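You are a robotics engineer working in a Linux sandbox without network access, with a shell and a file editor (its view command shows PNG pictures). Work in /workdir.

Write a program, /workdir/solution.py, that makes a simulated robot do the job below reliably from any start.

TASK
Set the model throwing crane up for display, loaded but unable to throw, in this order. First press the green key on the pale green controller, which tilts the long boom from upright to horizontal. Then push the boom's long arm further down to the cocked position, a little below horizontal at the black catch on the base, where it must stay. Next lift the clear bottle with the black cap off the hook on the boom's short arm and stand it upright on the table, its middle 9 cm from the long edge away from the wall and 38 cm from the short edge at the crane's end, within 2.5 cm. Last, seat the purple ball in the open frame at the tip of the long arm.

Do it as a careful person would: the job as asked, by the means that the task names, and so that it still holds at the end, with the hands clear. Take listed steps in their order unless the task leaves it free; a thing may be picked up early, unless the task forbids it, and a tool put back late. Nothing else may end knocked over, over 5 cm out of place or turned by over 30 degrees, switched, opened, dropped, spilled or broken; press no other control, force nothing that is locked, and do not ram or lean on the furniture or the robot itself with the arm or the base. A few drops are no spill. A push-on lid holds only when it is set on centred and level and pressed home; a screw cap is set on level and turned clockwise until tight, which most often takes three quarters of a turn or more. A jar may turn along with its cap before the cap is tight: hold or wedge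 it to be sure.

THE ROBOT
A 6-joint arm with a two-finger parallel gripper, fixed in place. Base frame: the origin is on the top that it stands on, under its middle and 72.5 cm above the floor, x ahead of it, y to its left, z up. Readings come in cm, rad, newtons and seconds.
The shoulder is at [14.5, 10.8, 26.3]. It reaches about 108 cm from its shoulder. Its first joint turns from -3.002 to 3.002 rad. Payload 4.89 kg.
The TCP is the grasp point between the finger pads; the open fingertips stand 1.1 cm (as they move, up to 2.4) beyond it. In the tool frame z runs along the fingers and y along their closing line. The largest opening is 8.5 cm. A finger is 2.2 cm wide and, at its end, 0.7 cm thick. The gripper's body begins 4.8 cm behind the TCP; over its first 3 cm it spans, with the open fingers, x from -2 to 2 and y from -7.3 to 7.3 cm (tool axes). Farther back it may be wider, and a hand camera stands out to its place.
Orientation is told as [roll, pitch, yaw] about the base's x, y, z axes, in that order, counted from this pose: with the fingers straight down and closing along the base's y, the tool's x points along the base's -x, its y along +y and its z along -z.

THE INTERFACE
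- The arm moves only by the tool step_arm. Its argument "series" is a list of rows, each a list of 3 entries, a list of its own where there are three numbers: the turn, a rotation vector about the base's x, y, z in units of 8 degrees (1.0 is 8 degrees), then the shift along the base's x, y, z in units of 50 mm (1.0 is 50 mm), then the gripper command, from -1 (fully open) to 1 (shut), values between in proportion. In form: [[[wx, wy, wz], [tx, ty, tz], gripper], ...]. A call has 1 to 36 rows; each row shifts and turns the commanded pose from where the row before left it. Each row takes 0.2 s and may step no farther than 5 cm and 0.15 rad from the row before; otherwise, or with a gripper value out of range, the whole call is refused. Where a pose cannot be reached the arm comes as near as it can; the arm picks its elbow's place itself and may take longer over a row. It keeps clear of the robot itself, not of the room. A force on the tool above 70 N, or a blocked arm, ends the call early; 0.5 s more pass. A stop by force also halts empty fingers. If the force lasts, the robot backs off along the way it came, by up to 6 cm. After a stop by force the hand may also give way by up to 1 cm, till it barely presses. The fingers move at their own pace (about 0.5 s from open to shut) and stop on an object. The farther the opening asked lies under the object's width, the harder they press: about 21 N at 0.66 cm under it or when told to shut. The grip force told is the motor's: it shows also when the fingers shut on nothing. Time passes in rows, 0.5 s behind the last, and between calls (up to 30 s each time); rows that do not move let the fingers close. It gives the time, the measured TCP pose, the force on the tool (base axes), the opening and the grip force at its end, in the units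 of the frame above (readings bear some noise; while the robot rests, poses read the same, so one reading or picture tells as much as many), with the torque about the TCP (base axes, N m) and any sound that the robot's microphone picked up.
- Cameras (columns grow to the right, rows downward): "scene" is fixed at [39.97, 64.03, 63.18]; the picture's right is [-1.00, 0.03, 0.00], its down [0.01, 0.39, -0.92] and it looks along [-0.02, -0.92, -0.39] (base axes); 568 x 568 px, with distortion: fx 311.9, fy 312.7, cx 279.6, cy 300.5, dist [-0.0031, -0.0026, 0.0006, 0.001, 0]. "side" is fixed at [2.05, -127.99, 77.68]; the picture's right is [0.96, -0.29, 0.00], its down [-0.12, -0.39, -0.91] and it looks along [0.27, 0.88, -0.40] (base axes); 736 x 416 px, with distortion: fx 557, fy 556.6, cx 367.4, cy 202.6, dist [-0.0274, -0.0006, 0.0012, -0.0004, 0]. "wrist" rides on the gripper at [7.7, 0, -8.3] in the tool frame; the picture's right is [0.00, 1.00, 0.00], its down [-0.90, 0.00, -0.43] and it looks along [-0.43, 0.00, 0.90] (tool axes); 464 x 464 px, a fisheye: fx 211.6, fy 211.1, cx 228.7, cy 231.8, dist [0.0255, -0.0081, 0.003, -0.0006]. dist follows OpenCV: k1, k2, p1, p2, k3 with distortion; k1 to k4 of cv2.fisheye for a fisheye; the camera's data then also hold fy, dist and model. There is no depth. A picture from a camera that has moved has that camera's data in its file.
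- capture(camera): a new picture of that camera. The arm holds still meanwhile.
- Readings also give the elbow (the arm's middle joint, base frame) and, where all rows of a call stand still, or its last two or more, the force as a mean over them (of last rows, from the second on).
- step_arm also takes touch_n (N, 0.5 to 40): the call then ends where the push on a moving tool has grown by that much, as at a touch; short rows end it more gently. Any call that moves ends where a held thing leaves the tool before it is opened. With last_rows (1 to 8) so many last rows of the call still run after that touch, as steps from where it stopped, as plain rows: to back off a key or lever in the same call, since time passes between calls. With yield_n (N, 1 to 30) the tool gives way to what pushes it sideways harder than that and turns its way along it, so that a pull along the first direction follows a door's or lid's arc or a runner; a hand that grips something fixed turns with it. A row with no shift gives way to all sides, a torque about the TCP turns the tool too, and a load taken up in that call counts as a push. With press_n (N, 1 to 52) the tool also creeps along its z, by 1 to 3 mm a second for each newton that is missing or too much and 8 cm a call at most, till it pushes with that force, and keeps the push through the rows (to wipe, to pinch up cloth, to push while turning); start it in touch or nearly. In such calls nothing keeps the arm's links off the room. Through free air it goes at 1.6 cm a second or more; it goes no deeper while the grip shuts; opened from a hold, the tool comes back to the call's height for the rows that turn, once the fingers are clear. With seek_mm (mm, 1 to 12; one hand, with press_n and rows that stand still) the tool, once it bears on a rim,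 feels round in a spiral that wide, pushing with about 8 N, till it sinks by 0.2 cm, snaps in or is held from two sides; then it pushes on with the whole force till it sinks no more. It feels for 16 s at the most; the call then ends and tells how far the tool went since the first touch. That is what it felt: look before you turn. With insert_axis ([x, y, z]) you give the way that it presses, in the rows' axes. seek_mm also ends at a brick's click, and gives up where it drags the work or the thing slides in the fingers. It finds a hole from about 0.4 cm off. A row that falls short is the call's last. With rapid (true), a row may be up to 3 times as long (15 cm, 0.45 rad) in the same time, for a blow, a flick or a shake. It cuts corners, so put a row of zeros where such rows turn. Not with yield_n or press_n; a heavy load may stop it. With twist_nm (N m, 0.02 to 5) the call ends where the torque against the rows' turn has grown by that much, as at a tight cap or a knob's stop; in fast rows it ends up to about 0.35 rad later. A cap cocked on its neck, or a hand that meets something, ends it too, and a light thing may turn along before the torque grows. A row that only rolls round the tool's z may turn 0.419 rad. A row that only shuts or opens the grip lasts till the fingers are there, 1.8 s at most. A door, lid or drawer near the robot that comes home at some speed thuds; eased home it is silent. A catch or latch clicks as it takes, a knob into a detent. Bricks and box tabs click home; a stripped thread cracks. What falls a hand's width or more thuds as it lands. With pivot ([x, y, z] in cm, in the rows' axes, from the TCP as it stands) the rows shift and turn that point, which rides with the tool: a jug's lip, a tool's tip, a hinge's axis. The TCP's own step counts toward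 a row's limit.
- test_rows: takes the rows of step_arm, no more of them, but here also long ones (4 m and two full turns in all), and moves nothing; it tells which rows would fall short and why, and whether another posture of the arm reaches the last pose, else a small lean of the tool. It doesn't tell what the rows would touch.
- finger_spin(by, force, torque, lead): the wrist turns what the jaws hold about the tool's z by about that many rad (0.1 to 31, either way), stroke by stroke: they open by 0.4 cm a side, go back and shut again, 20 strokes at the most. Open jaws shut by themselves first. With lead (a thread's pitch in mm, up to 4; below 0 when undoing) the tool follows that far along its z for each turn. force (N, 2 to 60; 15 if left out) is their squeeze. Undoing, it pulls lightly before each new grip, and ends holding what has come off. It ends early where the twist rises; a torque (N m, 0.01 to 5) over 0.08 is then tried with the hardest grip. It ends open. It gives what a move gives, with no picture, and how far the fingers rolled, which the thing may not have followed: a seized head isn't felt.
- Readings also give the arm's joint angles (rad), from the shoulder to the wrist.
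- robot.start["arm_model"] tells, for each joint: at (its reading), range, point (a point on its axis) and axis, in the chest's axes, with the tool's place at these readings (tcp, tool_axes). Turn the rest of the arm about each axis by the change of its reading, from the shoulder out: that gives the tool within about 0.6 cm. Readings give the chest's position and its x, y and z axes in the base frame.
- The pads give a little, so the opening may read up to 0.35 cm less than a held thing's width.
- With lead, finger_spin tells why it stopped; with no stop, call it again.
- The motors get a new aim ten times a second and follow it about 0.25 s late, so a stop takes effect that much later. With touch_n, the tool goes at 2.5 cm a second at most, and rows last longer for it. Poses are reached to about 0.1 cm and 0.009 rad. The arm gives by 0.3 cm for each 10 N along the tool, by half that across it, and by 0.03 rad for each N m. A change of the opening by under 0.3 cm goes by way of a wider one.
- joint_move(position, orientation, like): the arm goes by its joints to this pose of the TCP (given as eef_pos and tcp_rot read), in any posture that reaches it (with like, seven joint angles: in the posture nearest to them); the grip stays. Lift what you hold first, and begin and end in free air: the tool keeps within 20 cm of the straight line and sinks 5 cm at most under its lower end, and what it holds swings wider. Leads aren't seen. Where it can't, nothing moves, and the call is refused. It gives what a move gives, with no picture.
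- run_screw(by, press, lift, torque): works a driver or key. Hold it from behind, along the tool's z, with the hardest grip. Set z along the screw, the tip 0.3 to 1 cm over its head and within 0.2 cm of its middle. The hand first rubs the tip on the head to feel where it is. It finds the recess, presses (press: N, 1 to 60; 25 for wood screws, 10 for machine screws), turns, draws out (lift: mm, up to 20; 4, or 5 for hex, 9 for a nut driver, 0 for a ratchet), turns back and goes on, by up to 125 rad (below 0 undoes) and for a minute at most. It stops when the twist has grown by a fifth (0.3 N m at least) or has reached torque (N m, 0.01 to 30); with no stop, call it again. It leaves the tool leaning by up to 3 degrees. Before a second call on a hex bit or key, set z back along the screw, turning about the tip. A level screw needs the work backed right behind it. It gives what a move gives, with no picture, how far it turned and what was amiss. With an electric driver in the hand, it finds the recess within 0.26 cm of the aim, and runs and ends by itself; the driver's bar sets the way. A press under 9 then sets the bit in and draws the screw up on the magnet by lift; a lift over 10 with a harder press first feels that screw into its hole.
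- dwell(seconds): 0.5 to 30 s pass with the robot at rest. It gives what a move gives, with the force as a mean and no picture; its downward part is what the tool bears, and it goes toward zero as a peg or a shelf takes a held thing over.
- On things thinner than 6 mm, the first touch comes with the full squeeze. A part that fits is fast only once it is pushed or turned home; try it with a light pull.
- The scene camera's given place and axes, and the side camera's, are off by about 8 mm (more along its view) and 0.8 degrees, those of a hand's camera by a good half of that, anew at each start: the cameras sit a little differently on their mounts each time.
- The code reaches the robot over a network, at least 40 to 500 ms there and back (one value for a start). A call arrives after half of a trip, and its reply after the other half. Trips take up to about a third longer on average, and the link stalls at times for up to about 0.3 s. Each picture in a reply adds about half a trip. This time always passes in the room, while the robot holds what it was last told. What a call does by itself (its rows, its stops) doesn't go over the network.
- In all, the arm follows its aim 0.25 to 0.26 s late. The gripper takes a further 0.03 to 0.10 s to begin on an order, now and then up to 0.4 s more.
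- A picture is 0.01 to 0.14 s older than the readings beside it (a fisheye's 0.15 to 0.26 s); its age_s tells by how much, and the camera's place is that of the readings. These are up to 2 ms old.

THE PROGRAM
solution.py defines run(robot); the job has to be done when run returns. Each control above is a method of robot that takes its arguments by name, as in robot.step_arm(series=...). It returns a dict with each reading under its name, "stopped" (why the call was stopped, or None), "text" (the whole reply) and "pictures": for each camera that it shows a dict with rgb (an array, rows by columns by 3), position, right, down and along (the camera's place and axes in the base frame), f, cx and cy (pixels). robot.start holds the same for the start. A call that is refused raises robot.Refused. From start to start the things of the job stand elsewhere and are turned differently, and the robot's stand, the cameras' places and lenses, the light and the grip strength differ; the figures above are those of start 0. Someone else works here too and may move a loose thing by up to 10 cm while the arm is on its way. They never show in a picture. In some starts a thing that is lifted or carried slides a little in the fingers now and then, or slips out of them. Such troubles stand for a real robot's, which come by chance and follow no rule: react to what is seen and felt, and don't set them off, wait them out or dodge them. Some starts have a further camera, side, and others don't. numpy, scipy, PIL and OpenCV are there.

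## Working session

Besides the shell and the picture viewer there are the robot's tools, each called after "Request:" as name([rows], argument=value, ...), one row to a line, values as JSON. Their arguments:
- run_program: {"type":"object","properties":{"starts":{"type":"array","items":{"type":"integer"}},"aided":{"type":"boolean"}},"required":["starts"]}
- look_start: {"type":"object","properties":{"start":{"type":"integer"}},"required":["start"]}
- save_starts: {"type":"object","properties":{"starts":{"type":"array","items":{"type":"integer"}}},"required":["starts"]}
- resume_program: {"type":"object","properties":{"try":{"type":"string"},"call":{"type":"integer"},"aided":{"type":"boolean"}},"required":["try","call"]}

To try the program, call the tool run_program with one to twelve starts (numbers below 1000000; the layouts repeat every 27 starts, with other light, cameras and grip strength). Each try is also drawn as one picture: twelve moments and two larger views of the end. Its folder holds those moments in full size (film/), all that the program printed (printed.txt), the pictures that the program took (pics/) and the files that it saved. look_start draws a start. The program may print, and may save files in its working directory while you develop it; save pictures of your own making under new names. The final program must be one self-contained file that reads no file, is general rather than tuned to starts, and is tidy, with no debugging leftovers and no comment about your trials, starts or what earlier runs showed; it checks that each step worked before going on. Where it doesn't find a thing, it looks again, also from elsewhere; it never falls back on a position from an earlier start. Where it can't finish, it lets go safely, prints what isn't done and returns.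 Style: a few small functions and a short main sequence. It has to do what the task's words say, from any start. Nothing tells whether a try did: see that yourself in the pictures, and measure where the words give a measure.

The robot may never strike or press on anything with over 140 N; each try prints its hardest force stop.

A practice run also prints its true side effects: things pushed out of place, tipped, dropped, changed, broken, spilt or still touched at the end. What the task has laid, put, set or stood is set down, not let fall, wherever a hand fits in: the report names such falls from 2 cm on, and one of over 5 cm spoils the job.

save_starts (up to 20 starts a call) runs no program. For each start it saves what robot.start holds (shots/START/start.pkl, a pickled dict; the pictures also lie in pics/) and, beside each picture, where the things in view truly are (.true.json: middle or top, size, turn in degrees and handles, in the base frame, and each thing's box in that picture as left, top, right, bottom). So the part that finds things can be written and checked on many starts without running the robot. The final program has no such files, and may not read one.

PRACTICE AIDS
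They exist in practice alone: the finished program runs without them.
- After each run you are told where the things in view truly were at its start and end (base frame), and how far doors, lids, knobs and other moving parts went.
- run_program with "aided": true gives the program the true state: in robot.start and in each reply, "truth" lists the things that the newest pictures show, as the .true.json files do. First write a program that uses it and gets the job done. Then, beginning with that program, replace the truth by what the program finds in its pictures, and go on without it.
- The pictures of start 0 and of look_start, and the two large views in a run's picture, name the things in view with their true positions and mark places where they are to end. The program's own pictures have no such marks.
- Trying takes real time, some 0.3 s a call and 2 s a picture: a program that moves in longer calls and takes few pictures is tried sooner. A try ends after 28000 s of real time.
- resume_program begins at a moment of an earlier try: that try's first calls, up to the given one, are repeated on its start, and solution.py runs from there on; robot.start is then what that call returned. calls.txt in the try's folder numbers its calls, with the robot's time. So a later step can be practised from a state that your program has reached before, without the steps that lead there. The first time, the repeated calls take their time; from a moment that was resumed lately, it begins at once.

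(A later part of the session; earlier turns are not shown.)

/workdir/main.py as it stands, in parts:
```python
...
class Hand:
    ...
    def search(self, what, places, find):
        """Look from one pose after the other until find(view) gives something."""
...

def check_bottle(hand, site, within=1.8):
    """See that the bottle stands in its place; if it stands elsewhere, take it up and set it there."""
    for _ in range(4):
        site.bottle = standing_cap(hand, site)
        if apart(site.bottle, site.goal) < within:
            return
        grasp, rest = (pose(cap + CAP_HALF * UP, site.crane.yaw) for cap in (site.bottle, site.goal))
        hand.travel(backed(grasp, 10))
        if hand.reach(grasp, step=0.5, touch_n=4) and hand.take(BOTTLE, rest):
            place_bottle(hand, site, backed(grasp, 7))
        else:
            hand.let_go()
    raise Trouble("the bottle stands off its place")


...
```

```bash
cd /workdir && sed -i 's/def check_bottle(hand, site, within=1.8):/def check_bottle(hand, site, within=1.5):/' main.py && python - <<'EOF'
import ast,re
s=open('main.py').read(); t=ast.parse(s)
print('long lines',[i+1 for i,l in enumerate(s.split('\n')) if len(l)>120])
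names=set()
for n in ast.walk(t):
    if isinstance(n,(ast.FunctionDef,ast.ClassDef)): names.add(n.name)
    if isinstance(n,ast.Name) and isinstance(n.ctx,ast.Store): names.add(n.id)
    if isinstance(n,ast.alias): names.add((n.asname or n.name))
print('used once',[n for n in names if len(re.findall(r'\b'+re.escape(n)+r'\b',s))<2])
print('longest',sorted(((n.end_lineno-n.lineno+1,n.name) for n in ast.walk(t) if isinstance(n,ast.FunctionDef)),reverse=True)[:5])
print([l for l in s.split('\n') if re.search(r'open\(|pickle|truth|print\(|debug|trial',l)])
EOF
cp main.py solution.py && python -c "import solution" && wc -l solution.py && python -c "
print([(n,n%27) for n in (217,218,219,220,222,224,225,226,228,229,230,232)])"
```

```text
long lines []
used once ['red', 'run']
longest [(25, 'survey'), (24, 'unhook_bottle'), (19, 'pick_ball'), (18, 'obstacles'), (18, 'arm_shape')]
['        print(f"The hand could not let go safely: {trouble}.")', '            print(f"Stopped: {trouble}. Not done: {\', \'.join(name for _, name in steps[done:])}.")']
809 solution.py
[(217, 1), (218, 2), (219, 3), (220, 4), (222, 6), (224, 8), (225, 9), (226, 10), (228, 12), (229, 13), (230, 14), (232, 16)]
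```

Request:
run_program(starts=[217,218,219,220,222,224,225,226,228,229,230,232])

```text
start 217: the program ran to its end; ended at 187 s after 78 calls; force stops 0; side effects: none; picture: runs/021_start217/film.png
truly, at the start (base frame, cm): level key middle [31.7, -12.3, 4.5], slid to -0.0 (shut 0.0, open 0.2); long boom middle [51.3, -28.9, 25.2], turned to -0.0 degrees (shut 0.0, open 54.0); drinking bottle middle [75.2, -28.9, -8.6], turned 90.0 degrees; grey table middle [16.2, 53.8, -36.2], turned 90.0 degrees; plastic ball middle [45.5, -9.3, 2.6], turned 84.0 degrees; boom ball frame top [22.8, -29.0, 50.4], turned -180.0 degrees; winch string middle [32.5, -29.0, 22.1]; angle sensor cable middle [46.3, -19.3, 8.6]; winch motor pinion middle [38.6, -25.1, 5.0], turned to 0.0 degrees (shut 0.0, open 360.0); model crane middle [44.7, -26.6, 5.4], turned 90.0 degrees
truly, at the end (base frame, cm): level key middle [31.7, -12.3, 4.5], slid to -0.0 (shut 0.0, open 0.2); long boom middle [49.2, -28.9, 14.8], turned to 59.0 degrees (shut 0.0, open 54.0); drinking bottle middle [47.0, 1.0, 12.9], turned 91.0 degrees; grey table middle [16.2, 53.8, -36.2], turned 90.0 degrees; plastic ball middle [11.9, -29.0, 5.2], turned -141.0 degrees; boom ball frame top [12.8, -29.0, 3.4], turned -180.0 degrees; bottle cap middle [47.8, 1.0, 19.5], turned 91.0 degrees; throw key middle [30.3, -7.2, 4.5], slid to -0.0 (shut 0.0, open 0.2); angle sensor cable middle [46.3, -19.3, 8.6]; arm key middle [31.0, -9.7, 4.5], slid to -0.0 (shut 0.0, open 0.2); up key middle [32.4, -14.8, 4.5], slid to -0.0 (shut 0.0, open 0.2); crane controller middle [30.2, -11.2, 2.2], turned 106.0 degrees; controller power key middle [29.4, -15.6, 4.5], slid to -0.0 (shut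 0.0, open 0.2); winch motor cable middle [41.3, -20.0, 2.0]
truly, parts that move: level key slides from 0 (shut) to 2 (open) mm: -0 at the start, -0 to 1.7 on the way, -0 at the end; long boom turns from 0 (shut) to 54 (open) degrees: -0 at the start, -0 to 59 on the way, 59 at the end; winch motor pinion turns from 0 (shut) to 360 (open) degrees: 0 at the start, 0 to 1059.5 on the way, 1059.5 at the end; throw key slides from 0 (shut) to 2 (open) mm: -0 at the start, -0 to -0 on the way, -0 at the end; arm key slides from 0 (shut) to 2 (open) mm: -0 at the start, -0 to -0 on the way, -0 at the end; up key slides from 0 (shut) to 2 (open) mm: -0 at the start, -0 to -0 on the way, -0 at the end; controller power key slides from 0 (shut) to 2 (open) mm: -0 at the start, -0 to -0 on the way, -0 at the end; boom catch turns from 0 (shut) to 20 (open) degrees: -0 at the start, -0 to -0 on the way, -0 at the end

start 218: the program ran to its end; ended at 186 s after 78 calls; force stops 0; side effects: none; picture: runs/021_start218/film.png
truly, at the start (base frame, cm): level key middle [31.7, -12.3, 4.5], slid to -0.0 (shut 0.0, open 0.2); long boom middle [51.3, -28.9, 25.2], turned to -0.0 degrees (shut 0.0, open 54.0); drinking bottle middle [75.2, -28.9, -8.6], turned 90.0 degrees; grey table middle [16.2, 53.8, -36.2], turned 90.0 degrees; plastic ball middle [51.7, -9.3, 2.6], turned 71.0 degrees; boom ball frame top [22.8, -29.0, 50.4], turned -180.0 degrees; winch string middle [32.5, -29.0, 22.1]; angle sensor cable middle [46.3, -19.3, 8.6]
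truly, at the end (base frame, cm): level key middle [31.7, -12.3, 4.5], slid to -0.0 (shut 0.0, open 0.2); long boom middle [49.2, -28.9, 14.8], turned to 59.0 degrees (shut 0.0, open 54.0); drinking bottle middle [46.6, 0.6, 12.9], turned 90.0 degrees; grey table middle [16.2, 53.8, -36.2], turned 90.0 degrees; plastic ball middle [11.9, -29.0, 5.2], turned -93.0 degrees; bottle cap middle [47.3, 0.6, 19.5], turned 90.0 degrees; throw key middle [30.3, -7.2, 4.5], slid to -0.0 (shut 0.0, open 0.2); angle sensor cable middle [46.3, -19.3, 8.6]; arm key middle [31.0, -9.7, 4.5], slid to -0.0 (shut 0.0, open 0.2); up key middle [32.4, -14.8, 4.5], slid to -0.0 (shut 0.0, open 0.2); crane controller middle [30.2, -11.2, 2.2], turned 106.0 degrees; controller power key middle [29.4, -15.6, 4.5], slid to -0.0 (shut 0.0, open 0.2); winch motor cable middle [41.3, -20.0, 2.0]
truly, parts that move: level key slides from 0 (shut) to 2 (open) mm: -0 at the start, -0 to 1.9 on the way, -0 at the end; long boom turns from 0 (shut) to 54 (open) degrees: -0 at the start, -0 to 59 on the way, 59 at the end; throw key slides from 0 (shut) to 2 (open) mm: -0 at the start, -0 to -0 on the way, -0 at the end; arm key slides from 0 (shut) to 2 (open) mm: -0 at the start, -0 to -0 on the way, -0 at the end; up key slides from 0 (shut) to 2 (open) mm: -0 at the start, -0 to -0 on the way, -0 at the end; controller power key slides from 0 (shut) to 2 (open) mm: -0 at the start, -0 to -0 on the way, -0 at the end; winch motor pinion turns from 0 (shut) to 360 (open) degrees: 0 at the start, 0 to 1059.5 on the way, 1059.5 at the end; boom catch turns from 0 (shut) to 20 (open) degrees: -0 at the start, -0 to -0 on the way, -0 at the end

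start 219: the program ran to its end; ended at 178 s after 78 calls; force stops 0; side effects: none; picture: runs/021_start219/film.png
truly, at the start (base frame, cm): long boom middle [51.3, -28.9, 25.2], turned to -0.0 degrees (shut 0.0, open 54.0); drinking bottle middle [75.2, -28.9, -8.6], turned 90.0 degrees; grey table middle [16.2, 53.8, -36.2], turned 90.0 degrees; plastic ball middle [49.0, -10.6, 2.6], turned -147.0 degrees; boom ball frame top [22.8, -29.0, 50.4], turned -180.0 degrees
truly, at the end (base frame, cm): long boom middle [49.2, -28.9, 14.8], turned to 59.0 degrees (shut 0.0, open 54.0); drinking bottle middle [46.2, 1.3, 12.9], turned 91.0 degrees; grey table middle [16.2, 53.8, -36.2], turned 90.0 degrees; plastic ball middle [11.9, -29.0, 5.2], turned 153.0 degrees; boom ball frame top [12.8, -29.0, 3.4], turned -180.0 degrees; bottle cap middle [46.9, 1.4, 19.5], turned 91.0 degrees; throw key middle [30.3, -7.2, 4.5], slid to -0.0 (shut 0.0, open 0.2); arm key middle [31.0, -9.7, 4.5], slid to -0.0 (shut 0.0, open 0.2); angle sensor cable middle [46.3, -19.3, 8.6]; crane controller middle [30.2, -11.2, 2.2], turned 106.0 degrees; winch motor cable middle [41.3, -20.0, 2.0]
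truly, parts that move: long boom turns from 0 (shut) to 54 (open) degrees: -0 at the start, -0 to 59 on the way, 59 at the end; throw key slides from 0 (shut) to 2 (open) mm: -0 at the start, -0 to -0 on the way, -0 at the end; arm key slides from 0 (shut) to 2 (open) mm: -0 at the start, -0 to -0 on the way, -0 at the end; winch motor pinion turns from 0 (shut) to 360 (open) degrees: 0 at the start, 0 to 1059.4 on the way, 1059.4 at the end; boom catch turns from 0 (shut) to 20 (open) degrees: -0 at the start, -0 to -0 on the way, -0 at the end; winch crank turns from 0 (shut) to 360 (open) degrees: 0 at the start, 0 to 706.3 on the way, 706.3 at the end; level key slides from 0 (shut) to 2 (open) mm: -0 at the start, -0 to 1.7 on the way, -0 at the end; up key slides from 0 (shut) to 2 (open) mm: -0 at the start, -0 to -0 on the way, -0 at the end

start 220: the program ran to its end; ended at 190 s after 78 calls; force stops 0; side effects: none; picture: runs/021_start220/film.png
truly, at the start (base frame, cm): long boom middle [51.3, -29.0, 25.2], turned to -0.0 degrees (shut 0.0, open 54.0); drinking bottle middle [75.2, -29.0, -8.6], turned 90.0 degrees; grey table middle [16.3, 53.8, -36.2], turned 90.0 degrees; plastic ball middle [41.0, -8.9, 2.6], turned 169.0 degrees; boom ball frame top [22.8, -29.0, 50.4], turned -180.0 degrees
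truly, at the end (base frame, cm): long boom middle [49.1, -29.0, 14.8], turned to 59.0 degrees (shut 0.0, open 54.0); drinking bottle middle [46.5, 0.7, 12.9], turned 91.0 degrees; grey table middle [16.3, 53.8, -36.2], turned 90.0 degrees; plastic ball middle [11.9, -29.0, 5.2], turned -57.0 degrees; boom ball frame top [12.8, -29.0, 3.4], turned -180.0 degrees; bottle cap middle [47.2, 0.7, 19.5], turned 91.0 degrees; angle sensor cable middle [46.3, -19.3, 8.6]; crane controller middle [30.2, -11.2, 2.2], turned 106.0 degrees; winch motor cable middle [41.3, -20.1, 2.0]
truly, parts that move: long boom turns from 0 (shut) to 54 (open) degrees: -0 at the start, -0 to 59 on the way, 59 at the end; winch motor pinion turns from 0 (shut) to 360 (open) degrees: 0 at the start, 0 to 1059.5 on the way, 1059.5 at the end; boom catch turns from 0 (shut) to 20 (open) degrees: -0 at the start, -0 to -0 on the way, -0 at the end; winch crank turns from 0 (shut) to 360 (open) degrees: 0 at the start, 0 to 706.4 on the way, 706.4 at the end; level key slides from 0 (shut) to 2 (open) mm: -0 at the start, -0 to 1.4 on the way, -0 at the end; throw key slides from 0 (shut) to 2 (open) mm: -0 at the start, -0 to -0 on the way, -0 at the end; arm key slides from 0 (shut) to 2 (open) mm: -0 at the start, -0 to -0 on the way, -0 at the end; up key slides from 0 (shut) to 2 (open) mm: -0 at the start, -0 to -0 on the way, -0 at the end

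start 222: the program ran to its end; ended at 198 s after 81 calls; force stops 0; side effects: none; picture: runs/021_start222/film.png
truly, at the start (base frame, cm): level key middle [31.9, -12.3, 4.5], slid to -0.0 (shut 0.0, open 0.2); long boom middle [51.5, -28.9, 25.2], turned to -0.0 degrees (shut 0.0, open 54.0); drinking bottle middle [75.3, -29.0, -8.6], turned 90.0 degrees; grey table middle [16.4, 53.8, -36.2], turned 90.0 degrees; plastic ball middle [48.0, 11.0, 2.6], turned 145.0 degrees; boom ball frame top [22.9, -29.0, 50.4], turned -180.0 degrees; winch string middle [32.6, -29.0, 22.1]
truly, at the end (base frame, cm): level key middle [31.9, -12.3, 4.5], slid to -0.0 (shut 0.0, open 0.2); long boom middle [49.3, -28.9, 14.8], turned to 59.0 degrees (shut 0.0, open 54.0); drinking bottle middle [46.3, 1.0, 12.9], turned 90.0 degrees; grey table middle [16.4, 53.8, -36.2], turned 90.0 degrees; plastic ball middle [12.1, -29.0, 5.2], turned 99.0 degrees; boom ball frame top [12.9, -29.0, 3.4], turned -180.0 degrees; bottle cap middle [47.1, 1.0, 19.5], turned 90.0 degrees; throw key middle [30.4, -7.2, 4.5], slid to -0.0 (shut 0.0, open 0.2); angle sensor cable middle [46.5, -19.3, 8.6]; crane controller middle [30.3, -11.2, 2.2], turned 106.0 degrees; winch motor cable middle [41.4, -20.0, 2.0]
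truly, parts that move: level key slides from 0 (shut) to 2 (open) mm: -0 at the start, -0 to 1.6 on the way, -0 at the end; long boom turns from 0 (shut) to 54 (open) degrees: -0 at the start, -0 to 59 on the way, 59 at the end; throw key slides from 0 (shut) to 2 (open) mm: -0 at the start, -0 to -0 on the way, -0 at the end; winch motor pinion turns from 0 (shut) to 360 (open) degrees: 0 at the start, 0 to 1059.5 on the way, 1059.5 at the end; boom catch turns from 0 (shut) to 20 (open) degrees: -0 at the start, -0 to -0 on the way, -0 at the end; winch crank turns from 0 (shut) to 360 (open) degrees: 0 at the start, 0 to 706.3 on the way, 706.3 at the end; arm key slides from 0 (shut) to 2 (open) mm: -0 at the start, -0 to -0 on the way, -0 at the end; up key slides from 0 (shut) to 2 (open) mm: -0 at the start, -0 to -0 on the way, -0 at the end

start 224: the program ran to its end; ended at 181 s after 78 calls; force stops 0; side effects: none; picture: runs/021_start224/film.png
truly, at the start (base frame, cm): long boom middle [51.5, -28.9, 25.2], turned to -0.0 degrees (shut 0.0, open 54.0); drinking bottle middle [75.2, -29.0, -8.6], turned 90.0 degrees; grey table middle [16.4, 53.8, -36.2], turned 90.0 degrees; plastic ball middle [43.7, -9.6, 2.6], turned -79.0 degrees; boom ball frame top [22.9, -29.0, 50.4], turned -180.0 degrees; winch string middle [32.6, -28.9, 22.1]; plastic ball middle [-1.5, -28.9, 12.2], turned -9.0 degrees; boom catch middle [27.2, -26.5, 6.2], turned to -0.0 degrees (shut 0.0, open 20.0)
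truly, at the end (base frame, cm): long boom middle [49.3, -28.9, 14.8], turned to 59.0 degrees (shut 0.0, open 54.0); drinking bottle middle [46.9, 0.4, 12.9], turned 90.0 degrees; grey table middle [16.4, 53.8, -36.2], turned 90.0 degrees; plastic ball middle [12.1, -29.0, 5.2], turned 56.0 degrees; boom ball frame top [12.9, -29.0, 3.4], turned -180.0 degrees; bottle cap middle [47.7, 0.4, 19.5], turned 90.0 degrees; throw key middle [30.4, -7.2, 4.5], slid to -0.0 (shut 0.0, open 0.2); angle sensor cable middle [46.5, -19.3, 8.5]; crane controller middle [30.3, -11.2, 2.2], turned 106.0 degrees; winch motor cable middle [41.4, -20.0, 2.0]
truly, parts that move: long boom turns from 0 (shut) to 54 (open) degrees: -0 at the start, -0 to 59 on the way, 59 at the end; boom catch turns from 0 (shut) to 20 (open) degrees: -0 at the start, -0 to -0 on the way, -0 at the end; throw key slides from 0 (shut) to 2 (open) mm: -0 at the start, -0 to -0 on the way, -0 at the end; winch motor pinion turns from 0 (shut) to 360 (open) degrees: 0 at the start, 0 to 1071.3 on the way, 1071.3 at the end; winch crank turns from 0 (shut) to 360 (open) degrees: 0 at the start, 0 to 714.2 on the way, 714.2 at the end; level key slides from 0 (shut) to 2 (open) mm: -0 at the start, -0 to 1.6 on the way, -0 at the end; arm key slides from 0 (shut) to 2 (open) mm: -0 at the start, -0 to -0 on the way, -0 at the end; up key slides from 0 (shut) to 2 (open) mm: -0 at the start, -0 to -0 on the way, -0 at the end

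start 225: the program ran to its end; ended at 182 s after 78 calls; force stops 0; side effects: none; picture: runs/021_start225/film.png
truly, at the start (base frame, cm): level key middle [31.9, -12.3, 4.5], slid to -0.0 (shut 0.0, open 0.2); long boom middle [51.5, -28.9, 25.2], turned to -0.0 degrees (shut 0.0, open 54.0); drinking bottle middle [75.3, -29.0, -8.6], turned 90.0 degrees; grey table middle [16.4, 53.8, -36.2], turned 90.0 degrees; plastic ball middle [50.0, -11.0, 2.6], turned -150.0 degrees; boom ball frame top [22.9, -29.0, 50.4], turned -180.0 degrees; winch string middle [32.6, -29.0, 22.1]; angle sensor cable middle [46.5, -19.3, 8.6]; winch motor pinion middle [38.7, -25.1, 5.0], turned to 0.0 degrees (shut 0.0, open 360.0); winch crank middle [34.9, -29.1, 4.8], turned to 0.0 degrees (shut 0.0, open 360.0); boom catch middle [27.2, -26.5, 6.2], turned to -0.0 degrees (shut 0.0, open 20.0); model crane middle [44.8, -26.7, 5.4], turned 90.0 degrees
truly, at the end (base frame, cm): level key middle [31.9, -12.3, 4.5], slid to -0.0 (shut 0.0, open 0.2); long boom middle [49.3, -28.9, 14.8], turned to 59.0 degrees (shut 0.0, open 54.0); drinking bottle middle [46.6, 0.6, 12.9], turned 91.0 degrees; grey table middle [16.4, 53.8, -36.2], turned 90.0 degrees; plastic ball middle [12.1, -29.0, 5.2], turned 150.0 degrees; boom ball frame top [12.9, -29.0, 3.4], turned -180.0 degrees; bottle cap middle [47.4, 0.6, 19.5], turned 91.0 degrees; throw key middle [30.4, -7.2, 4.5], slid to -0.0 (shut 0.0, open 0.2); arm key middle [31.1, -9.7, 4.5], slid to -0.0 (shut 0.0, open 0.2); angle sensor cable middle [46.5, -19.3, 8.6]; up key middle [32.6, -14.8, 4.5], slid to -0.0 (shut 0.0, open 0.2); crane controller middle [30.3, -11.2, 2.2], turned 106.0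 degrees; controller power key middle [29.5, -15.7, 4.5], slid to -0.0 (shut 0.0, open 0.2); winch motor cable middle [41.4, -20.0, 2.0]
truly, parts that move: level key slides from 0 (shut) to 2 (open) mm: -0 at the start, -0 to 1.7 on the way, -0 at the end; long boom turns from 0 (shut) to 54 (open) degrees: -0 at the start, -0 to 59 on the way, 59 at the end; winch motor pinion turns from 0 (shut) to 360 (open) degrees: 0 at the start, 0 to 1059.4 on the way, 1059.4 at the end; winch crank turns from 0 (shut) to 360 (open) degrees: 0 at the start, 0 to 706.3 on the way, 706.3 at the end; boom catch turns from 0 (shut) to 20 (open) degrees: -0 at the start, -0 to -0 on the way, -0 at the end; throw key slides from 0 (shut) to 2 (open) mm: -0 at the start, -0 to -0 on the way, -0 at the end; arm key slides from 0 (shut) to 2 (open) mm: -0 at the start, -0 to -0 on the way, -0 at the end; up key slides from 0 (shut) to 2 (open) mm: -0 at the start, -0 to -0 on the way, -0 at the end

start 226: the program ran to its end; ended at 206 s after 78 calls; force stops 0; side effects: none; picture: runs/021_start226/film.png
truly, at the start (base frame, cm): long boom middle [51.3, -28.9, 25.2], turned to -0.0 degrees (shut 0.0, open 54.0); drinking bottle middle [75.2, -29.0, -8.6], turned 90.0 degrees; grey table middle [16.3, 53.8, -36.2], turned 90.0 degrees; plastic ball middle [50.8, -8.5, 2.6], turned -115.0 degrees; boom ball frame top [22.8, -29.0, 50.4], turned -180.0 degrees
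truly, at the end (base frame, cm): long boom middle [49.1, -28.9, 14.8], turned to 59.0 degrees (shut 0.0, open 54.0); drinking bottle middle [46.6, 0.5, 12.9], turned 90.0 degrees; grey table middle [16.3, 53.8, -36.2], turned 90.0 degrees; plastic ball middle [11.9, -29.0, 5.2], turned 95.0 degrees; bottle cap middle [47.4, 0.5, 19.5], turned 90.0 degrees; angle sensor cable middle [46.3, -19.3, 8.6]; crane controller middle [30.2, -11.2, 2.2], turned 106.0 degrees; winch motor cable middle [41.3, -20.0, 2.0]
truly, parts that move: long boom turns from 0 (shut) to 54 (open) degrees: -0 at the start, -0 to 59 on the way, 59 at the end; winch motor pinion turns from 0 (shut) to 360 (open) degrees: 0 at the start, 0 to 1059.5 on the way, 1059.5 at the end; boom catch turns from 0 (shut) to 20 (open) degrees: -0 at the start, -0 to -0 on the way, -0 at the end; winch crank turns from 0 (shut) to 360 (open) degrees: 0 at the start, 0 to 706.3 on the way, 706.3 at the end; level key slides from 0 (shut) to 2 (open) mm: -0 at the start, -0 to 1.7 on the way, -0 at the end; throw key slides from 0 (shut) to 2 (open) mm: -0 at the start, -0 to -0 on the way, -0 at the end; arm key slides from 0 (shut) to 2 (open) mm: -0 at the start, -0 to -0 on the way, -0 at the end; up key slides from 0 (shut) to 2 (open) mm: -0 at the start, -0 to -0 on the way, -0 at the end

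start 228: the program ran to its end; ended at 185 s after 78 calls; force stops 0; side effects: none; picture: runs/021_start228/film.png
truly, at the start (base frame, cm): long boom middle [56.5, -28.9, 25.2], turned to -0.0 degrees (shut 0.0, open 54.0); drinking bottle middle [80.3, -28.9, -8.6], turned 90.0 degrees; grey table middle [21.4, 53.8, -36.2], turned 90.0 degrees; plastic ball middle [48.8, -9.6, 2.6], turned 18.0 degrees; boom ball frame top [27.9, -29.0, 50.4], turned -180.0 degrees; winch string middle [37.6, -29.0, 22.1]; angle sensor cable middle [51.5, -19.3, 8.6]
truly, at the end (base frame, cm): long boom middle [54.3, -28.9, 14.8], turned to 59.0 degrees (shut 0.0, open 54.0); drinking bottle middle [51.3, 0.6, 12.9], turned 90.0 degrees; grey table middle [21.4, 53.8, -36.2], turned 90.0 degrees; plastic ball middle [17.1, -29.0, 5.2], turned 152.0 degrees; boom ball frame top [17.9, -29.0, 3.4], turned -180.0 degrees; bottle cap middle [52.1, 0.6, 19.5], turned 90.0 degrees; angle sensor cable middle [51.5, -19.3, 8.6]; crane controller middle [35.3, -11.2, 2.2], turned 106.0 degrees; winch motor cable middle [46.4, -20.0, 2.0]
truly, parts that move: long boom turns from 0 (shut) to 54 (open) degrees: -0 at the start, -0 to 59 on the way, 59 at the end; winch motor pinion turns from 0 (shut) to 360 (open) degrees: 0 at the start, 0 to 1059.5 on the way, 1059.5 at the end; boom catch turns from 0 (shut) to 20 (open) degrees: -0 at the start, -0 to -0 on the way, -0 at the end; winch crank turns from 0 (shut) to 360 (open) degrees: 0 at the start, 0 to 706.3 on the way, 706.3 at the end; level key slides from 0 (shut) to 2 (open) mm: -0 at the start, -0 to 1.6 on the way, -0 at the end; throw key slides from 0 (shut) to 2 (open) mm: -0 at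 the start, -0 to -0 on the way, -0 at the end; arm key slides from 0 (shut) to 2 (open) mm: -0 at the start, -0 to -0 on the way, -0 at the end; up key slides from 0 (shut) to 2 (open) mm: -0 at the start, -0 to -0 on the way, -0 at the end

start 229: the program ran to its end; ended at 177 s after 78 calls; force stops 0; side effects: none; picture: runs/021_start229/film.png
truly, at the start (base frame, cm): level key middle [31.7, -12.3, 4.5], slid to -0.0 (shut 0.0, open 0.2); long boom middle [51.3, -28.9, 25.2], turned to -0.0 degrees (shut 0.0, open 54.0); drinking bottle middle [75.2, -28.9, -8.6], turned 90.0 degrees; grey table middle [16.2, 53.8, -36.2], turned 90.0 degrees; plastic ball middle [46.9, -11.2, 2.6], turned 56.0 degrees; boom ball frame top [22.8, -29.0, 50.4], turned -180.0 degrees
truly, at the end (base frame, cm): level key middle [31.7, -12.3, 4.5], slid to -0.0 (shut 0.0, open 0.2); long boom middle [49.2, -28.9, 14.8], turned to 59.0 degrees (shut 0.0, open 54.0); drinking bottle middle [45.9, 0.9, 12.9], turned 90.0 degrees; grey table middle [16.2, 53.8, -36.2], turned 90.0 degrees; plastic ball middle [11.9, -29.0, 5.2], turned -3.0 degrees; boom ball frame top [12.8, -29.0, 3.4], turned -180.0 degrees; bottle cap middle [46.7, 0.9, 19.5], turned 90.0 degrees; throw key middle [30.3, -7.2, 4.5], slid to -0.0 (shut 0.0, open 0.2); arm key middle [31.0, -9.7, 4.5], slid to -0.0 (shut 0.0, open 0.2); angle sensor cable middle [46.3, -19.3, 8.6]; up key middle [32.4, -14.8, 4.5], slid to -0.0 (shut 0.0, open 0.2); crane controller middle [30.2, -11.2, 2.2], turned 106.0 degrees; controller power key middle [29.4, -15.6, 4.5], slid to -0.0 (shut 0.0, open 0.2); winch motor cable middle [41.3, -20.0, 2.0]
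truly, parts that move: level key slides from 0 (shut) to 2 (open) mm: -0 at the start, -0 to 1.6 on the way, -0 at the end; long boom turns from 0 (shut) to 54 (open) degrees: -0 at the start, -0 to 59 on the way, 59 at the end; throw key slides from 0 (shut) to 2 (open) mm: -0 at the start, -0 to -0 on the way, -0 at the end; arm key slides from 0 (shut) to 2 (open) mm: -0 at the start, -0 to -0 on the way, -0 at the end; up key slides from 0 (shut) to 2 (open) mm: -0 at the start, -0 to -0 on the way, -0 at the end; controller power key slides from 0 (shut) to 2 (open) mm: -0 at the start, -0 to -0 on the way, -0 at the end; winch motor pinion turns from 0 (shut) to 360 (open) degrees: 0 at the start, 0 to 1059.5 on the way, 1059.5 at the end; boom catch turns from 0 (shut) to 20 (open) degrees: -0 at the start, -0 to -0 on the way, -0 at the end

start 230: the program ran to its end; ended at 178 s after 78 calls; force stops 0; side effects: none; picture: runs/021_start230/film.png
truly, at the start (base frame, cm): level key middle [31.7, -12.3, 4.5], slid to -0.0 (shut 0.0, open 0.2); long boom middle [51.3, -28.9, 25.2], turned to -0.0 degrees (shut 0.0, open 54.0); drinking bottle middle [75.2, -28.9, -8.6], turned 90.0 degrees; grey table middle [16.2, 53.8, -36.2], turned 90.0 degrees; plastic ball middle [48.5, -12.5, 2.6], turned -3.0 degrees; boom ball frame top [22.8, -29.0, 50.4], turned -180.0 degrees
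truly, at the end (base frame, cm): long boom middle [49.2, -28.9, 14.8], turned to 59.0 degrees (shut 0.0, open 54.0); drinking bottle middle [46.4, 0.9, 12.9], turned 90.0 degrees; grey table middle [16.2, 53.8, -36.2], turned 90.0 degrees; plastic ball middle [11.9, -29.0, 5.2], turned -62.0 degrees; boom ball frame top [12.8, -29.0, 3.4], turned -180.0 degrees; bottle cap middle [47.2, 0.9, 19.5], turned 90.0 degrees; angle sensor cable middle [46.3, -19.3, 8.6]; crane controller middle [30.2, -11.2, 2.2], turned 106.0 degrees; winch motor cable middle [41.3, -20.0, 2.0]
truly, parts that move: level key slides from 0 (shut) to 2 (open) mm: -0 at the start, -0 to 1.6 on the way, -0 at the end; long boom turns from 0 (shut) to 54 (open) degrees: -0 at the start, -0 to 59 on the way, 59 at the end; winch motor pinion turns from 0 (shut) to 360 (open) degrees: 0 at the start, 0 to 1059.6 on the way, 1059.6 at the end; boom catch turns from 0 (shut) to 20 (open) degrees: -0 at the start, -0 to -0 on the way, -0 at the end; winch crank turns from 0 (shut) to 360 (open) degrees: 0 at the start, 0 to 706.4 on the way, 706.4 at the end; throw key slides from 0 (shut) to 2 (open) mm: -0 at the start, -0 to -0 on the way, -0 at the end; arm key slides from 0 (shut) to 2 (open) mm: -0 at the start, -0 to -0 on the way, -0 at the end; up key slides from 0 (shut) to 2 (open) mm: -0 at the start, -0 to -0 on the way, -0 at the end

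start 232: the program ran to its end; ended at 177 s after 78 calls; force stops 0; side effects: none; picture: runs/021_start232/film.png
truly, at the start (base frame, cm): level key middle [31.7, -12.3, 4.5], slid to -0.0 (shut 0.0, open 0.2); long boom middle [51.3, -29.0, 25.2], turned to -0.0 degrees (shut 0.0, open 54.0); drinking bottle middle [75.2, -29.0, -8.6], turned 90.0 degrees; grey table middle [16.3, 53.8, -36.2], turned 90.0 degrees; plastic ball middle [49.3, -11.4, 2.6], turned 58.0 degrees; boom ball frame top [22.8, -29.0, 50.4], turned -180.0 degrees
truly, at the end (base frame, cm): long boom middle [49.1, -29.0, 14.8], turned to 59.0 degrees (shut 0.0, open 54.0); drinking bottle middle [46.5, 1.3, 12.9], turned 90.0 degrees; grey table middle [16.3, 53.8, -36.2], turned 90.0 degrees; plastic ball middle [11.9, -29.0, 5.2], turned -4.0 degrees; boom ball frame top [12.8, -29.0, 3.4], turned -180.0 degrees; bottle cap middle [47.3, 1.3, 19.5], turned 90.0 degrees; angle sensor cable middle [46.3, -19.3, 8.6]; crane controller middle [30.2, -11.2, 2.2], turned 106.0 degrees; winch motor cable middle [41.3, -20.1, 2.0]
truly, parts that move: level key slides from 0 (shut) to 2 (open) mm: -0 at the start, -0 to 1.7 on the way, -0 at the end; long boom turns from 0 (shut) to 54 (open) degrees: -0 at the start, -0 to 59 on the way, 59 at the end; winch motor pinion turns from 0 (shut) to 360 (open) degrees: 0 at the start, 0 to 1059.5 on the way, 1059.5 at the end; boom catch turns from 0 (shut) to 20 (open) degrees: -0 at the start, -0 to -0 on the way, -0 at the end; winch crank turns from 0 (shut) to 360 (open) degrees: 0 at the start, 0 to 706.3 on the way, 706.3 at the end; throw key slides from 0 (shut) to 2 (open) mm: -0 at the start, -0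 to -0 on the way, -0 at the end; arm key slides from 0 (shut) to 2 (open) mm: -0 at the start, -0 to -0 on the way, -0 at the end; up key slides from 0 (shut) to 2 (open) mm: -0 at the start, -0 to -0 on the way, -0 at the end
```

```bash
cd /workdir && cat runs/021_*/printed.txt; cut -c1-200 runs/021_start224/calls.txt | head -90; ls runs/021_start224 runs/021_start224/film
```

```text
1 1.4 s step_arm
2 5.0 s step_arm
3 5.1 s capture
4 8.2 s step_arm
5 8.3 s capture
6 14.5 s step_arm
7 14.6 s capture
8 16.7 s step_arm
9 16.8 s capture
10 20.5 s step_arm
11 20.6 s capture
12 24.7 s step_arm
13 24.8 s capture
14 26.8 s step_arm
15 28.5 s step_arm
16 28.6 s capture
17 30.3 s step_arm
18 31.9 s step_arm
19 32.0 s capture
20 38.4 s step_arm
21 39.8 s step_arm
22 41.8 s step_arm
23 45.3 s dwell
24 49.8 s step_arm
25 49.9 s capture
26 54.0 s step_arm
27 54.1 s capture
28 57.3 s step_arm
29 58.5 s step_arm
30 65.7 s step_arm
31 68.4 s step_arm
32 69.6 s step_arm
33 73.7 s step_arm
34 73.7 s capture
35 77.9 s step_arm
36 78.0 s capture
37 82.2 s step_arm
38 82.3 s capture
39 86.7 s step_arm
40 86.8 s capture
41 90.4 s step_arm
42 90.5 s capture
43 94.8 s step_arm
44 95.8 s step_arm
45 102.4 s step_arm
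46 103.8 s step_arm
47 111.4 s step_arm
48 117.0 s step_arm
49 118.6 s step_arm
50 121.4 s step_arm
51 124.6 s step_arm
52 126.0 s step_arm
53 128.2 s step_arm
54 132.4 s step_arm
55 132.5 s capture
56 135.5 s step_arm
57 135.6 s capture
58 139.8 s step_arm
59 139.8 s capture
60 145.9 s step_arm
61 146.0 s capture
62 149.5 s step_arm
63 149.7 s capture
64 150.9 s step_arm
65 154.3 s step_arm
66 155.9 s step_arm
67 158.5 s step_arm
68 166.3 s step_arm
69 167.5 s step_arm
70 167.6 s capture
71 169.3 s step_arm
72 171.9 s step_arm
73 172.0 s capture
74 173.4 s step_arm
75 175.6 s step_arm
76 175.8 s capture
77 180.8 s step_arm
78 180.9 s capture
runs/021_start224:
calls.txt
film
film.png
pics
printed.txt
solution.py

runs/021_start224/film:
00_0s.png
01_14s.png
02_27s.png
03_38s.png
04_54s.png
05_74s.png
06_96s.png
07_111s.png
08_126s.png
09_146s.png
10_166s.png
11_181s.png
```

View /workdir/runs/021_start224/film.png

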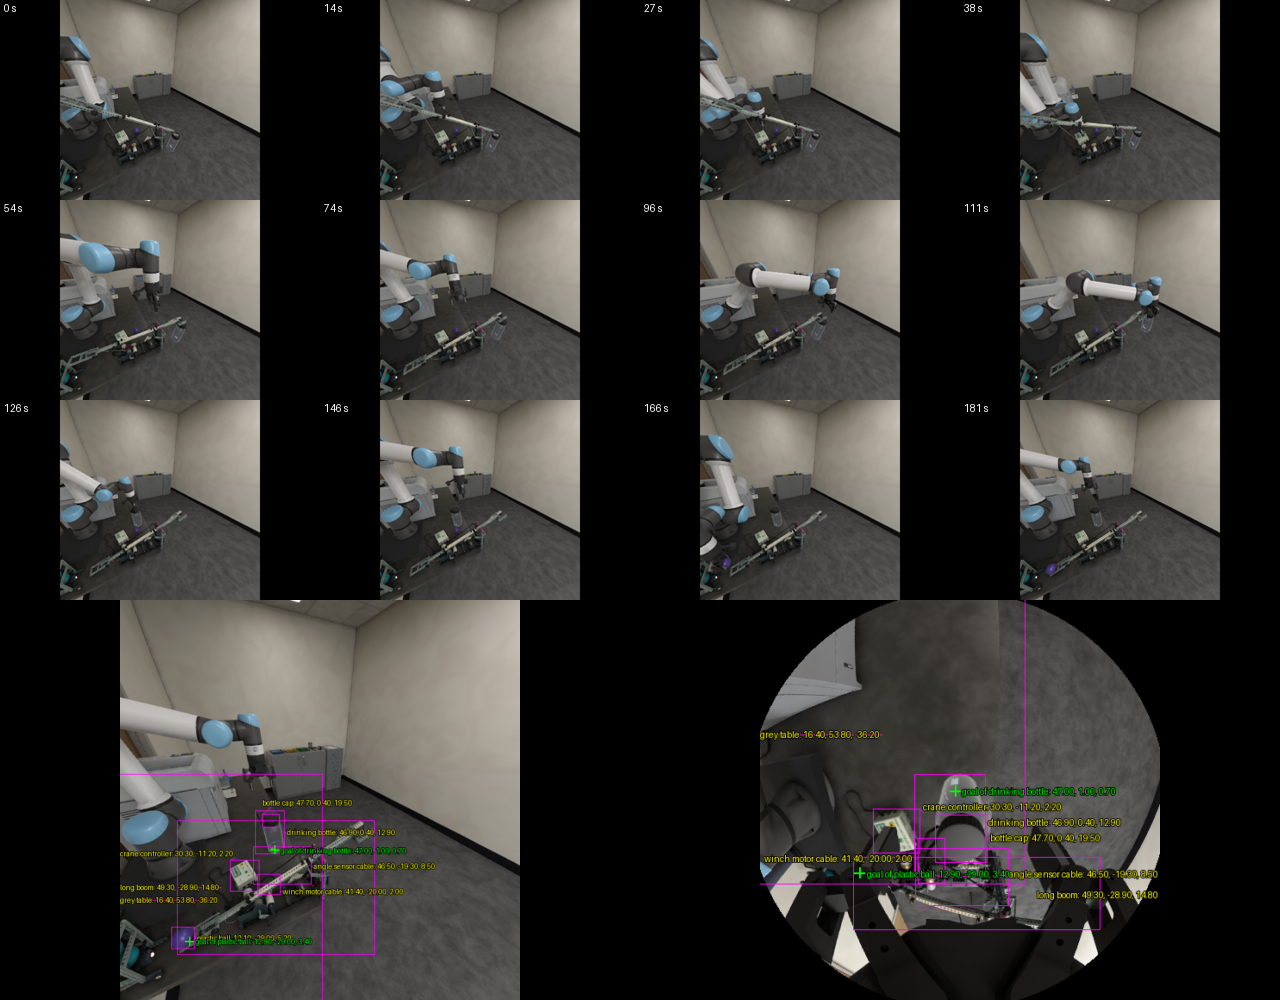

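```bash
cd /workdir && cp solution.py final.py && printf 'def run(robot):\n    robot.dwell(seconds=0.5)\n' > solution.py
```

```text
(no output)
```

Request:
resume_program(try="runs/021_start224", call=27)

```text
start 224: the program ran to its end; ended at 55 s after 1 calls; force stops 0; side effects: none; picture: runs/022_start224/film.png
truly, at the start (base frame, cm): long boom middle [51.5, -28.9, 25.2], turned to -0.0 degrees (shut 0.0, open 54.0); drinking bottle middle [75.2, -29.0, -8.6], turned 90.0 degrees; grey table middle [16.4, 53.8, -36.2], turned 90.0 degrees; plastic ball middle [43.7, -9.6, 2.6], turned -79.0 degrees; boom ball frame top [22.9, -29.0, 50.4], turned -180.0 degrees; winch string middle [32.6, -28.9, 22.1]; plastic ball middle [-1.5, -28.9, 12.2], turned -9.0 degrees; boom catch middle [27.2, -26.5, 6.2], turned to -0.0 degrees (shut 0.0, open 20.0)
truly, at the end (base frame, cm): level key middle [31.9, -12.3, 4.5], slid to -0.0 (shut 0.0, open 0.2); long boom middle [48.8, -28.9, 18.3], turned to 40.4 degrees (shut 0.0, open 54.0); drinking bottle middle [80.3, -28.9, 4.3], turned 90.0 degrees; grey table middle [16.4, 53.8, -36.2], turned 90.0 degrees; plastic ball middle [43.7, -9.6, 2.6], turned -79.0 degrees; boom ball frame top [10.7, -29.0, 19.0], turned -180.0 degrees; angle sensor cable middle [46.5, -19.3, 8.5]; model crane middle [44.8, -26.7, 5.4], turned 90.0 degrees; winch motor pinion middle [38.7, -25.1, 5.0], turned to 1071.3 degrees (shut 0.0, open 360.0); winch string middle [32.1, -28.9, 8.0]; winch crank middle [34.9, -29.1, 4.8], turned to 714.2 degrees (shut 0.0, open 360.0); bottle cap middle [83.0, -28.9, 10.4], turned 90.0 degrees; winch motor cable middle [41.4, -20.0, 2.0]; boom catch middle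 [27.2, -26.5, 6.2], turned to -0.0 degrees (shut 0.0, open 20.0); up key middle [32.6, -14.8, 4.5], slid to -0.0 (shut 0.0, open 0.2); controller power key middle [29.5, -15.7, 4.5], slid to -0.0 (shut 0.0, open 0.2)
truly, parts that move: long boom turns from 0 (shut) to 54 (open) degrees: -0 at the start, -0 to 40.4 on the way, 40.4 at the end; boom catch turns from 0 (shut) to 20 (open) degrees: -0 at the start, -0 to -0 on the way, -0 at the end; throw key slides from 0 (shut) to 2 (open) mm: -0 at the start, -0 to -0 on the way, -0 at the end; winch motor pinion turns from 0 (shut) to 360 (open) degrees: 0 at the start, 0 to 1071.3 on the way, 1071.3 at the end; winch crank turns from 0 (shut) to 360 (open) degrees: 0 at the start, 0 to 714.2 on the way, 714.2 at the end; cart front wheel turns from 0 (shut) to 360 (open) degrees: -0.1 at the start, -0.1 to -0.1 on the way, -0.1 at the end; level key slides from 0 (shut) to 2 (open) mm: -0 at the start, -0 to -0 on the way, -0 at the end; up key slides from 0 (shut) to 2 (open) mm: -0 at the start, -0 to -0 on the way, -0 at the end
```

Request:
resume_program(try="runs/021_start224", call=61)

```text
start 224: the program ran to its end; ended at 147 s after 1 calls; force stops 0; side effects: none; picture: runs/023_start224/film.png
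truly, at the start (base frame, cm): long boom middle [51.5, -28.9, 25.2], turned to -0.0 degrees (shut 0.0, open 54.0); drinking bottle middle [75.2, -29.0, -8.6], turned 90.0 degrees; grey table middle [16.4, 53.8, -36.2], turned 90.0 degrees; plastic ball middle [43.7, -9.6, 2.6], turned -79.0 degrees; boom ball frame top [22.9, -29.0, 50.4], turned -180.0 degrees; winch string middle [32.6, -28.9, 22.1]; plastic ball middle [-1.5, -28.9, 12.2], turned -9.0 degrees; boom catch middle [27.2, -26.5, 6.2], turned to -0.0 degrees (shut 0.0, open 20.0)
truly, at the end (base frame, cm): level key middle [31.9, -12.3, 4.5], slid to -0.0 (shut 0.0, open 0.2); long boom middle [49.3, -28.9, 14.8], turned to 59.0 degrees (shut 0.0, open 54.0); drinking bottle middle [46.9, 0.4, 12.9], turned 90.0 degrees; grey table middle [16.4, 53.8, -36.2], turned 90.0 degrees; plastic ball middle [43.7, -9.6, 2.6], turned -79.0 degrees; boom ball frame top [12.9, -29.0, 3.4], turned -180.0 degrees; bottle cap middle [47.7, 0.4, 19.5], turned 90.0 degrees; angle sensor cable middle [46.5, -19.3, 8.5]; winch motor cable middle [41.4, -20.0, 2.0]; winch motor pinion middle [38.7, -25.1, 5.0], turned to 1071.3 degrees (shut 0.0, open 360.0); up key middle [32.6, -14.8, 4.5], slid to -0.0 (shut 0.0, open 0.2); model crane middle [44.8, -26.7, 5.4], turned 90.0 degrees; arm key middle [31.1, -9.7, 4.5], slid to -0.0 (shut 0.0, open 0.2); throw key middle [30.4, -7.2, 4.5], slid to -0.0 (shut 0.0, open 0.2); controller power key middle [29.5, -15.7, 4.5], slid to -0.0 (shut 0.0, open 0.2); crane controller middle [30.3, -11.2, 2.2], turned 106.0 degrees
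truly, parts that move: long boom turns from 0 (shut) to 54 (open) degrees: -0 at the start, -0 to 59 on the way, 59 at the end; boom catch turns from 0 (shut) to 20 (open) degrees: -0 at the start, -0 to -0 on the way, -0 at the end; level key slides from 0 (shut) to 2 (open) mm: -0 at the start, -0 to -0 on the way, -0 at the end; winch motor pinion turns from 0 (shut) to 360 (open) degrees: 1071.3 at the start, 1071.3 to 1071.3 on the way, 1071.3 at the end; winch crank turns from 0 (shut) to 360 (open) degrees: 714.2 at the start, 714.2 to 714.2 on the way, 714.2 at the end; up key slides from 0 (shut) to 2 (open) mm: -0 at the start, -0 to -0 on the way, -0 at the end; controller power key slides from 0 (shut) to 2 (open) mm: -0 at the start, -0 to -0 on the way, -0 at the end; arm key slides from 0 (shut) to 2 (open) mm: -0 at the start, -0 to -0 on the way, -0 at the end
```

```bash
cd /workdir && cp final.py solution.py && cmp main.py solution.py && echo restored
```

```text
restored
```

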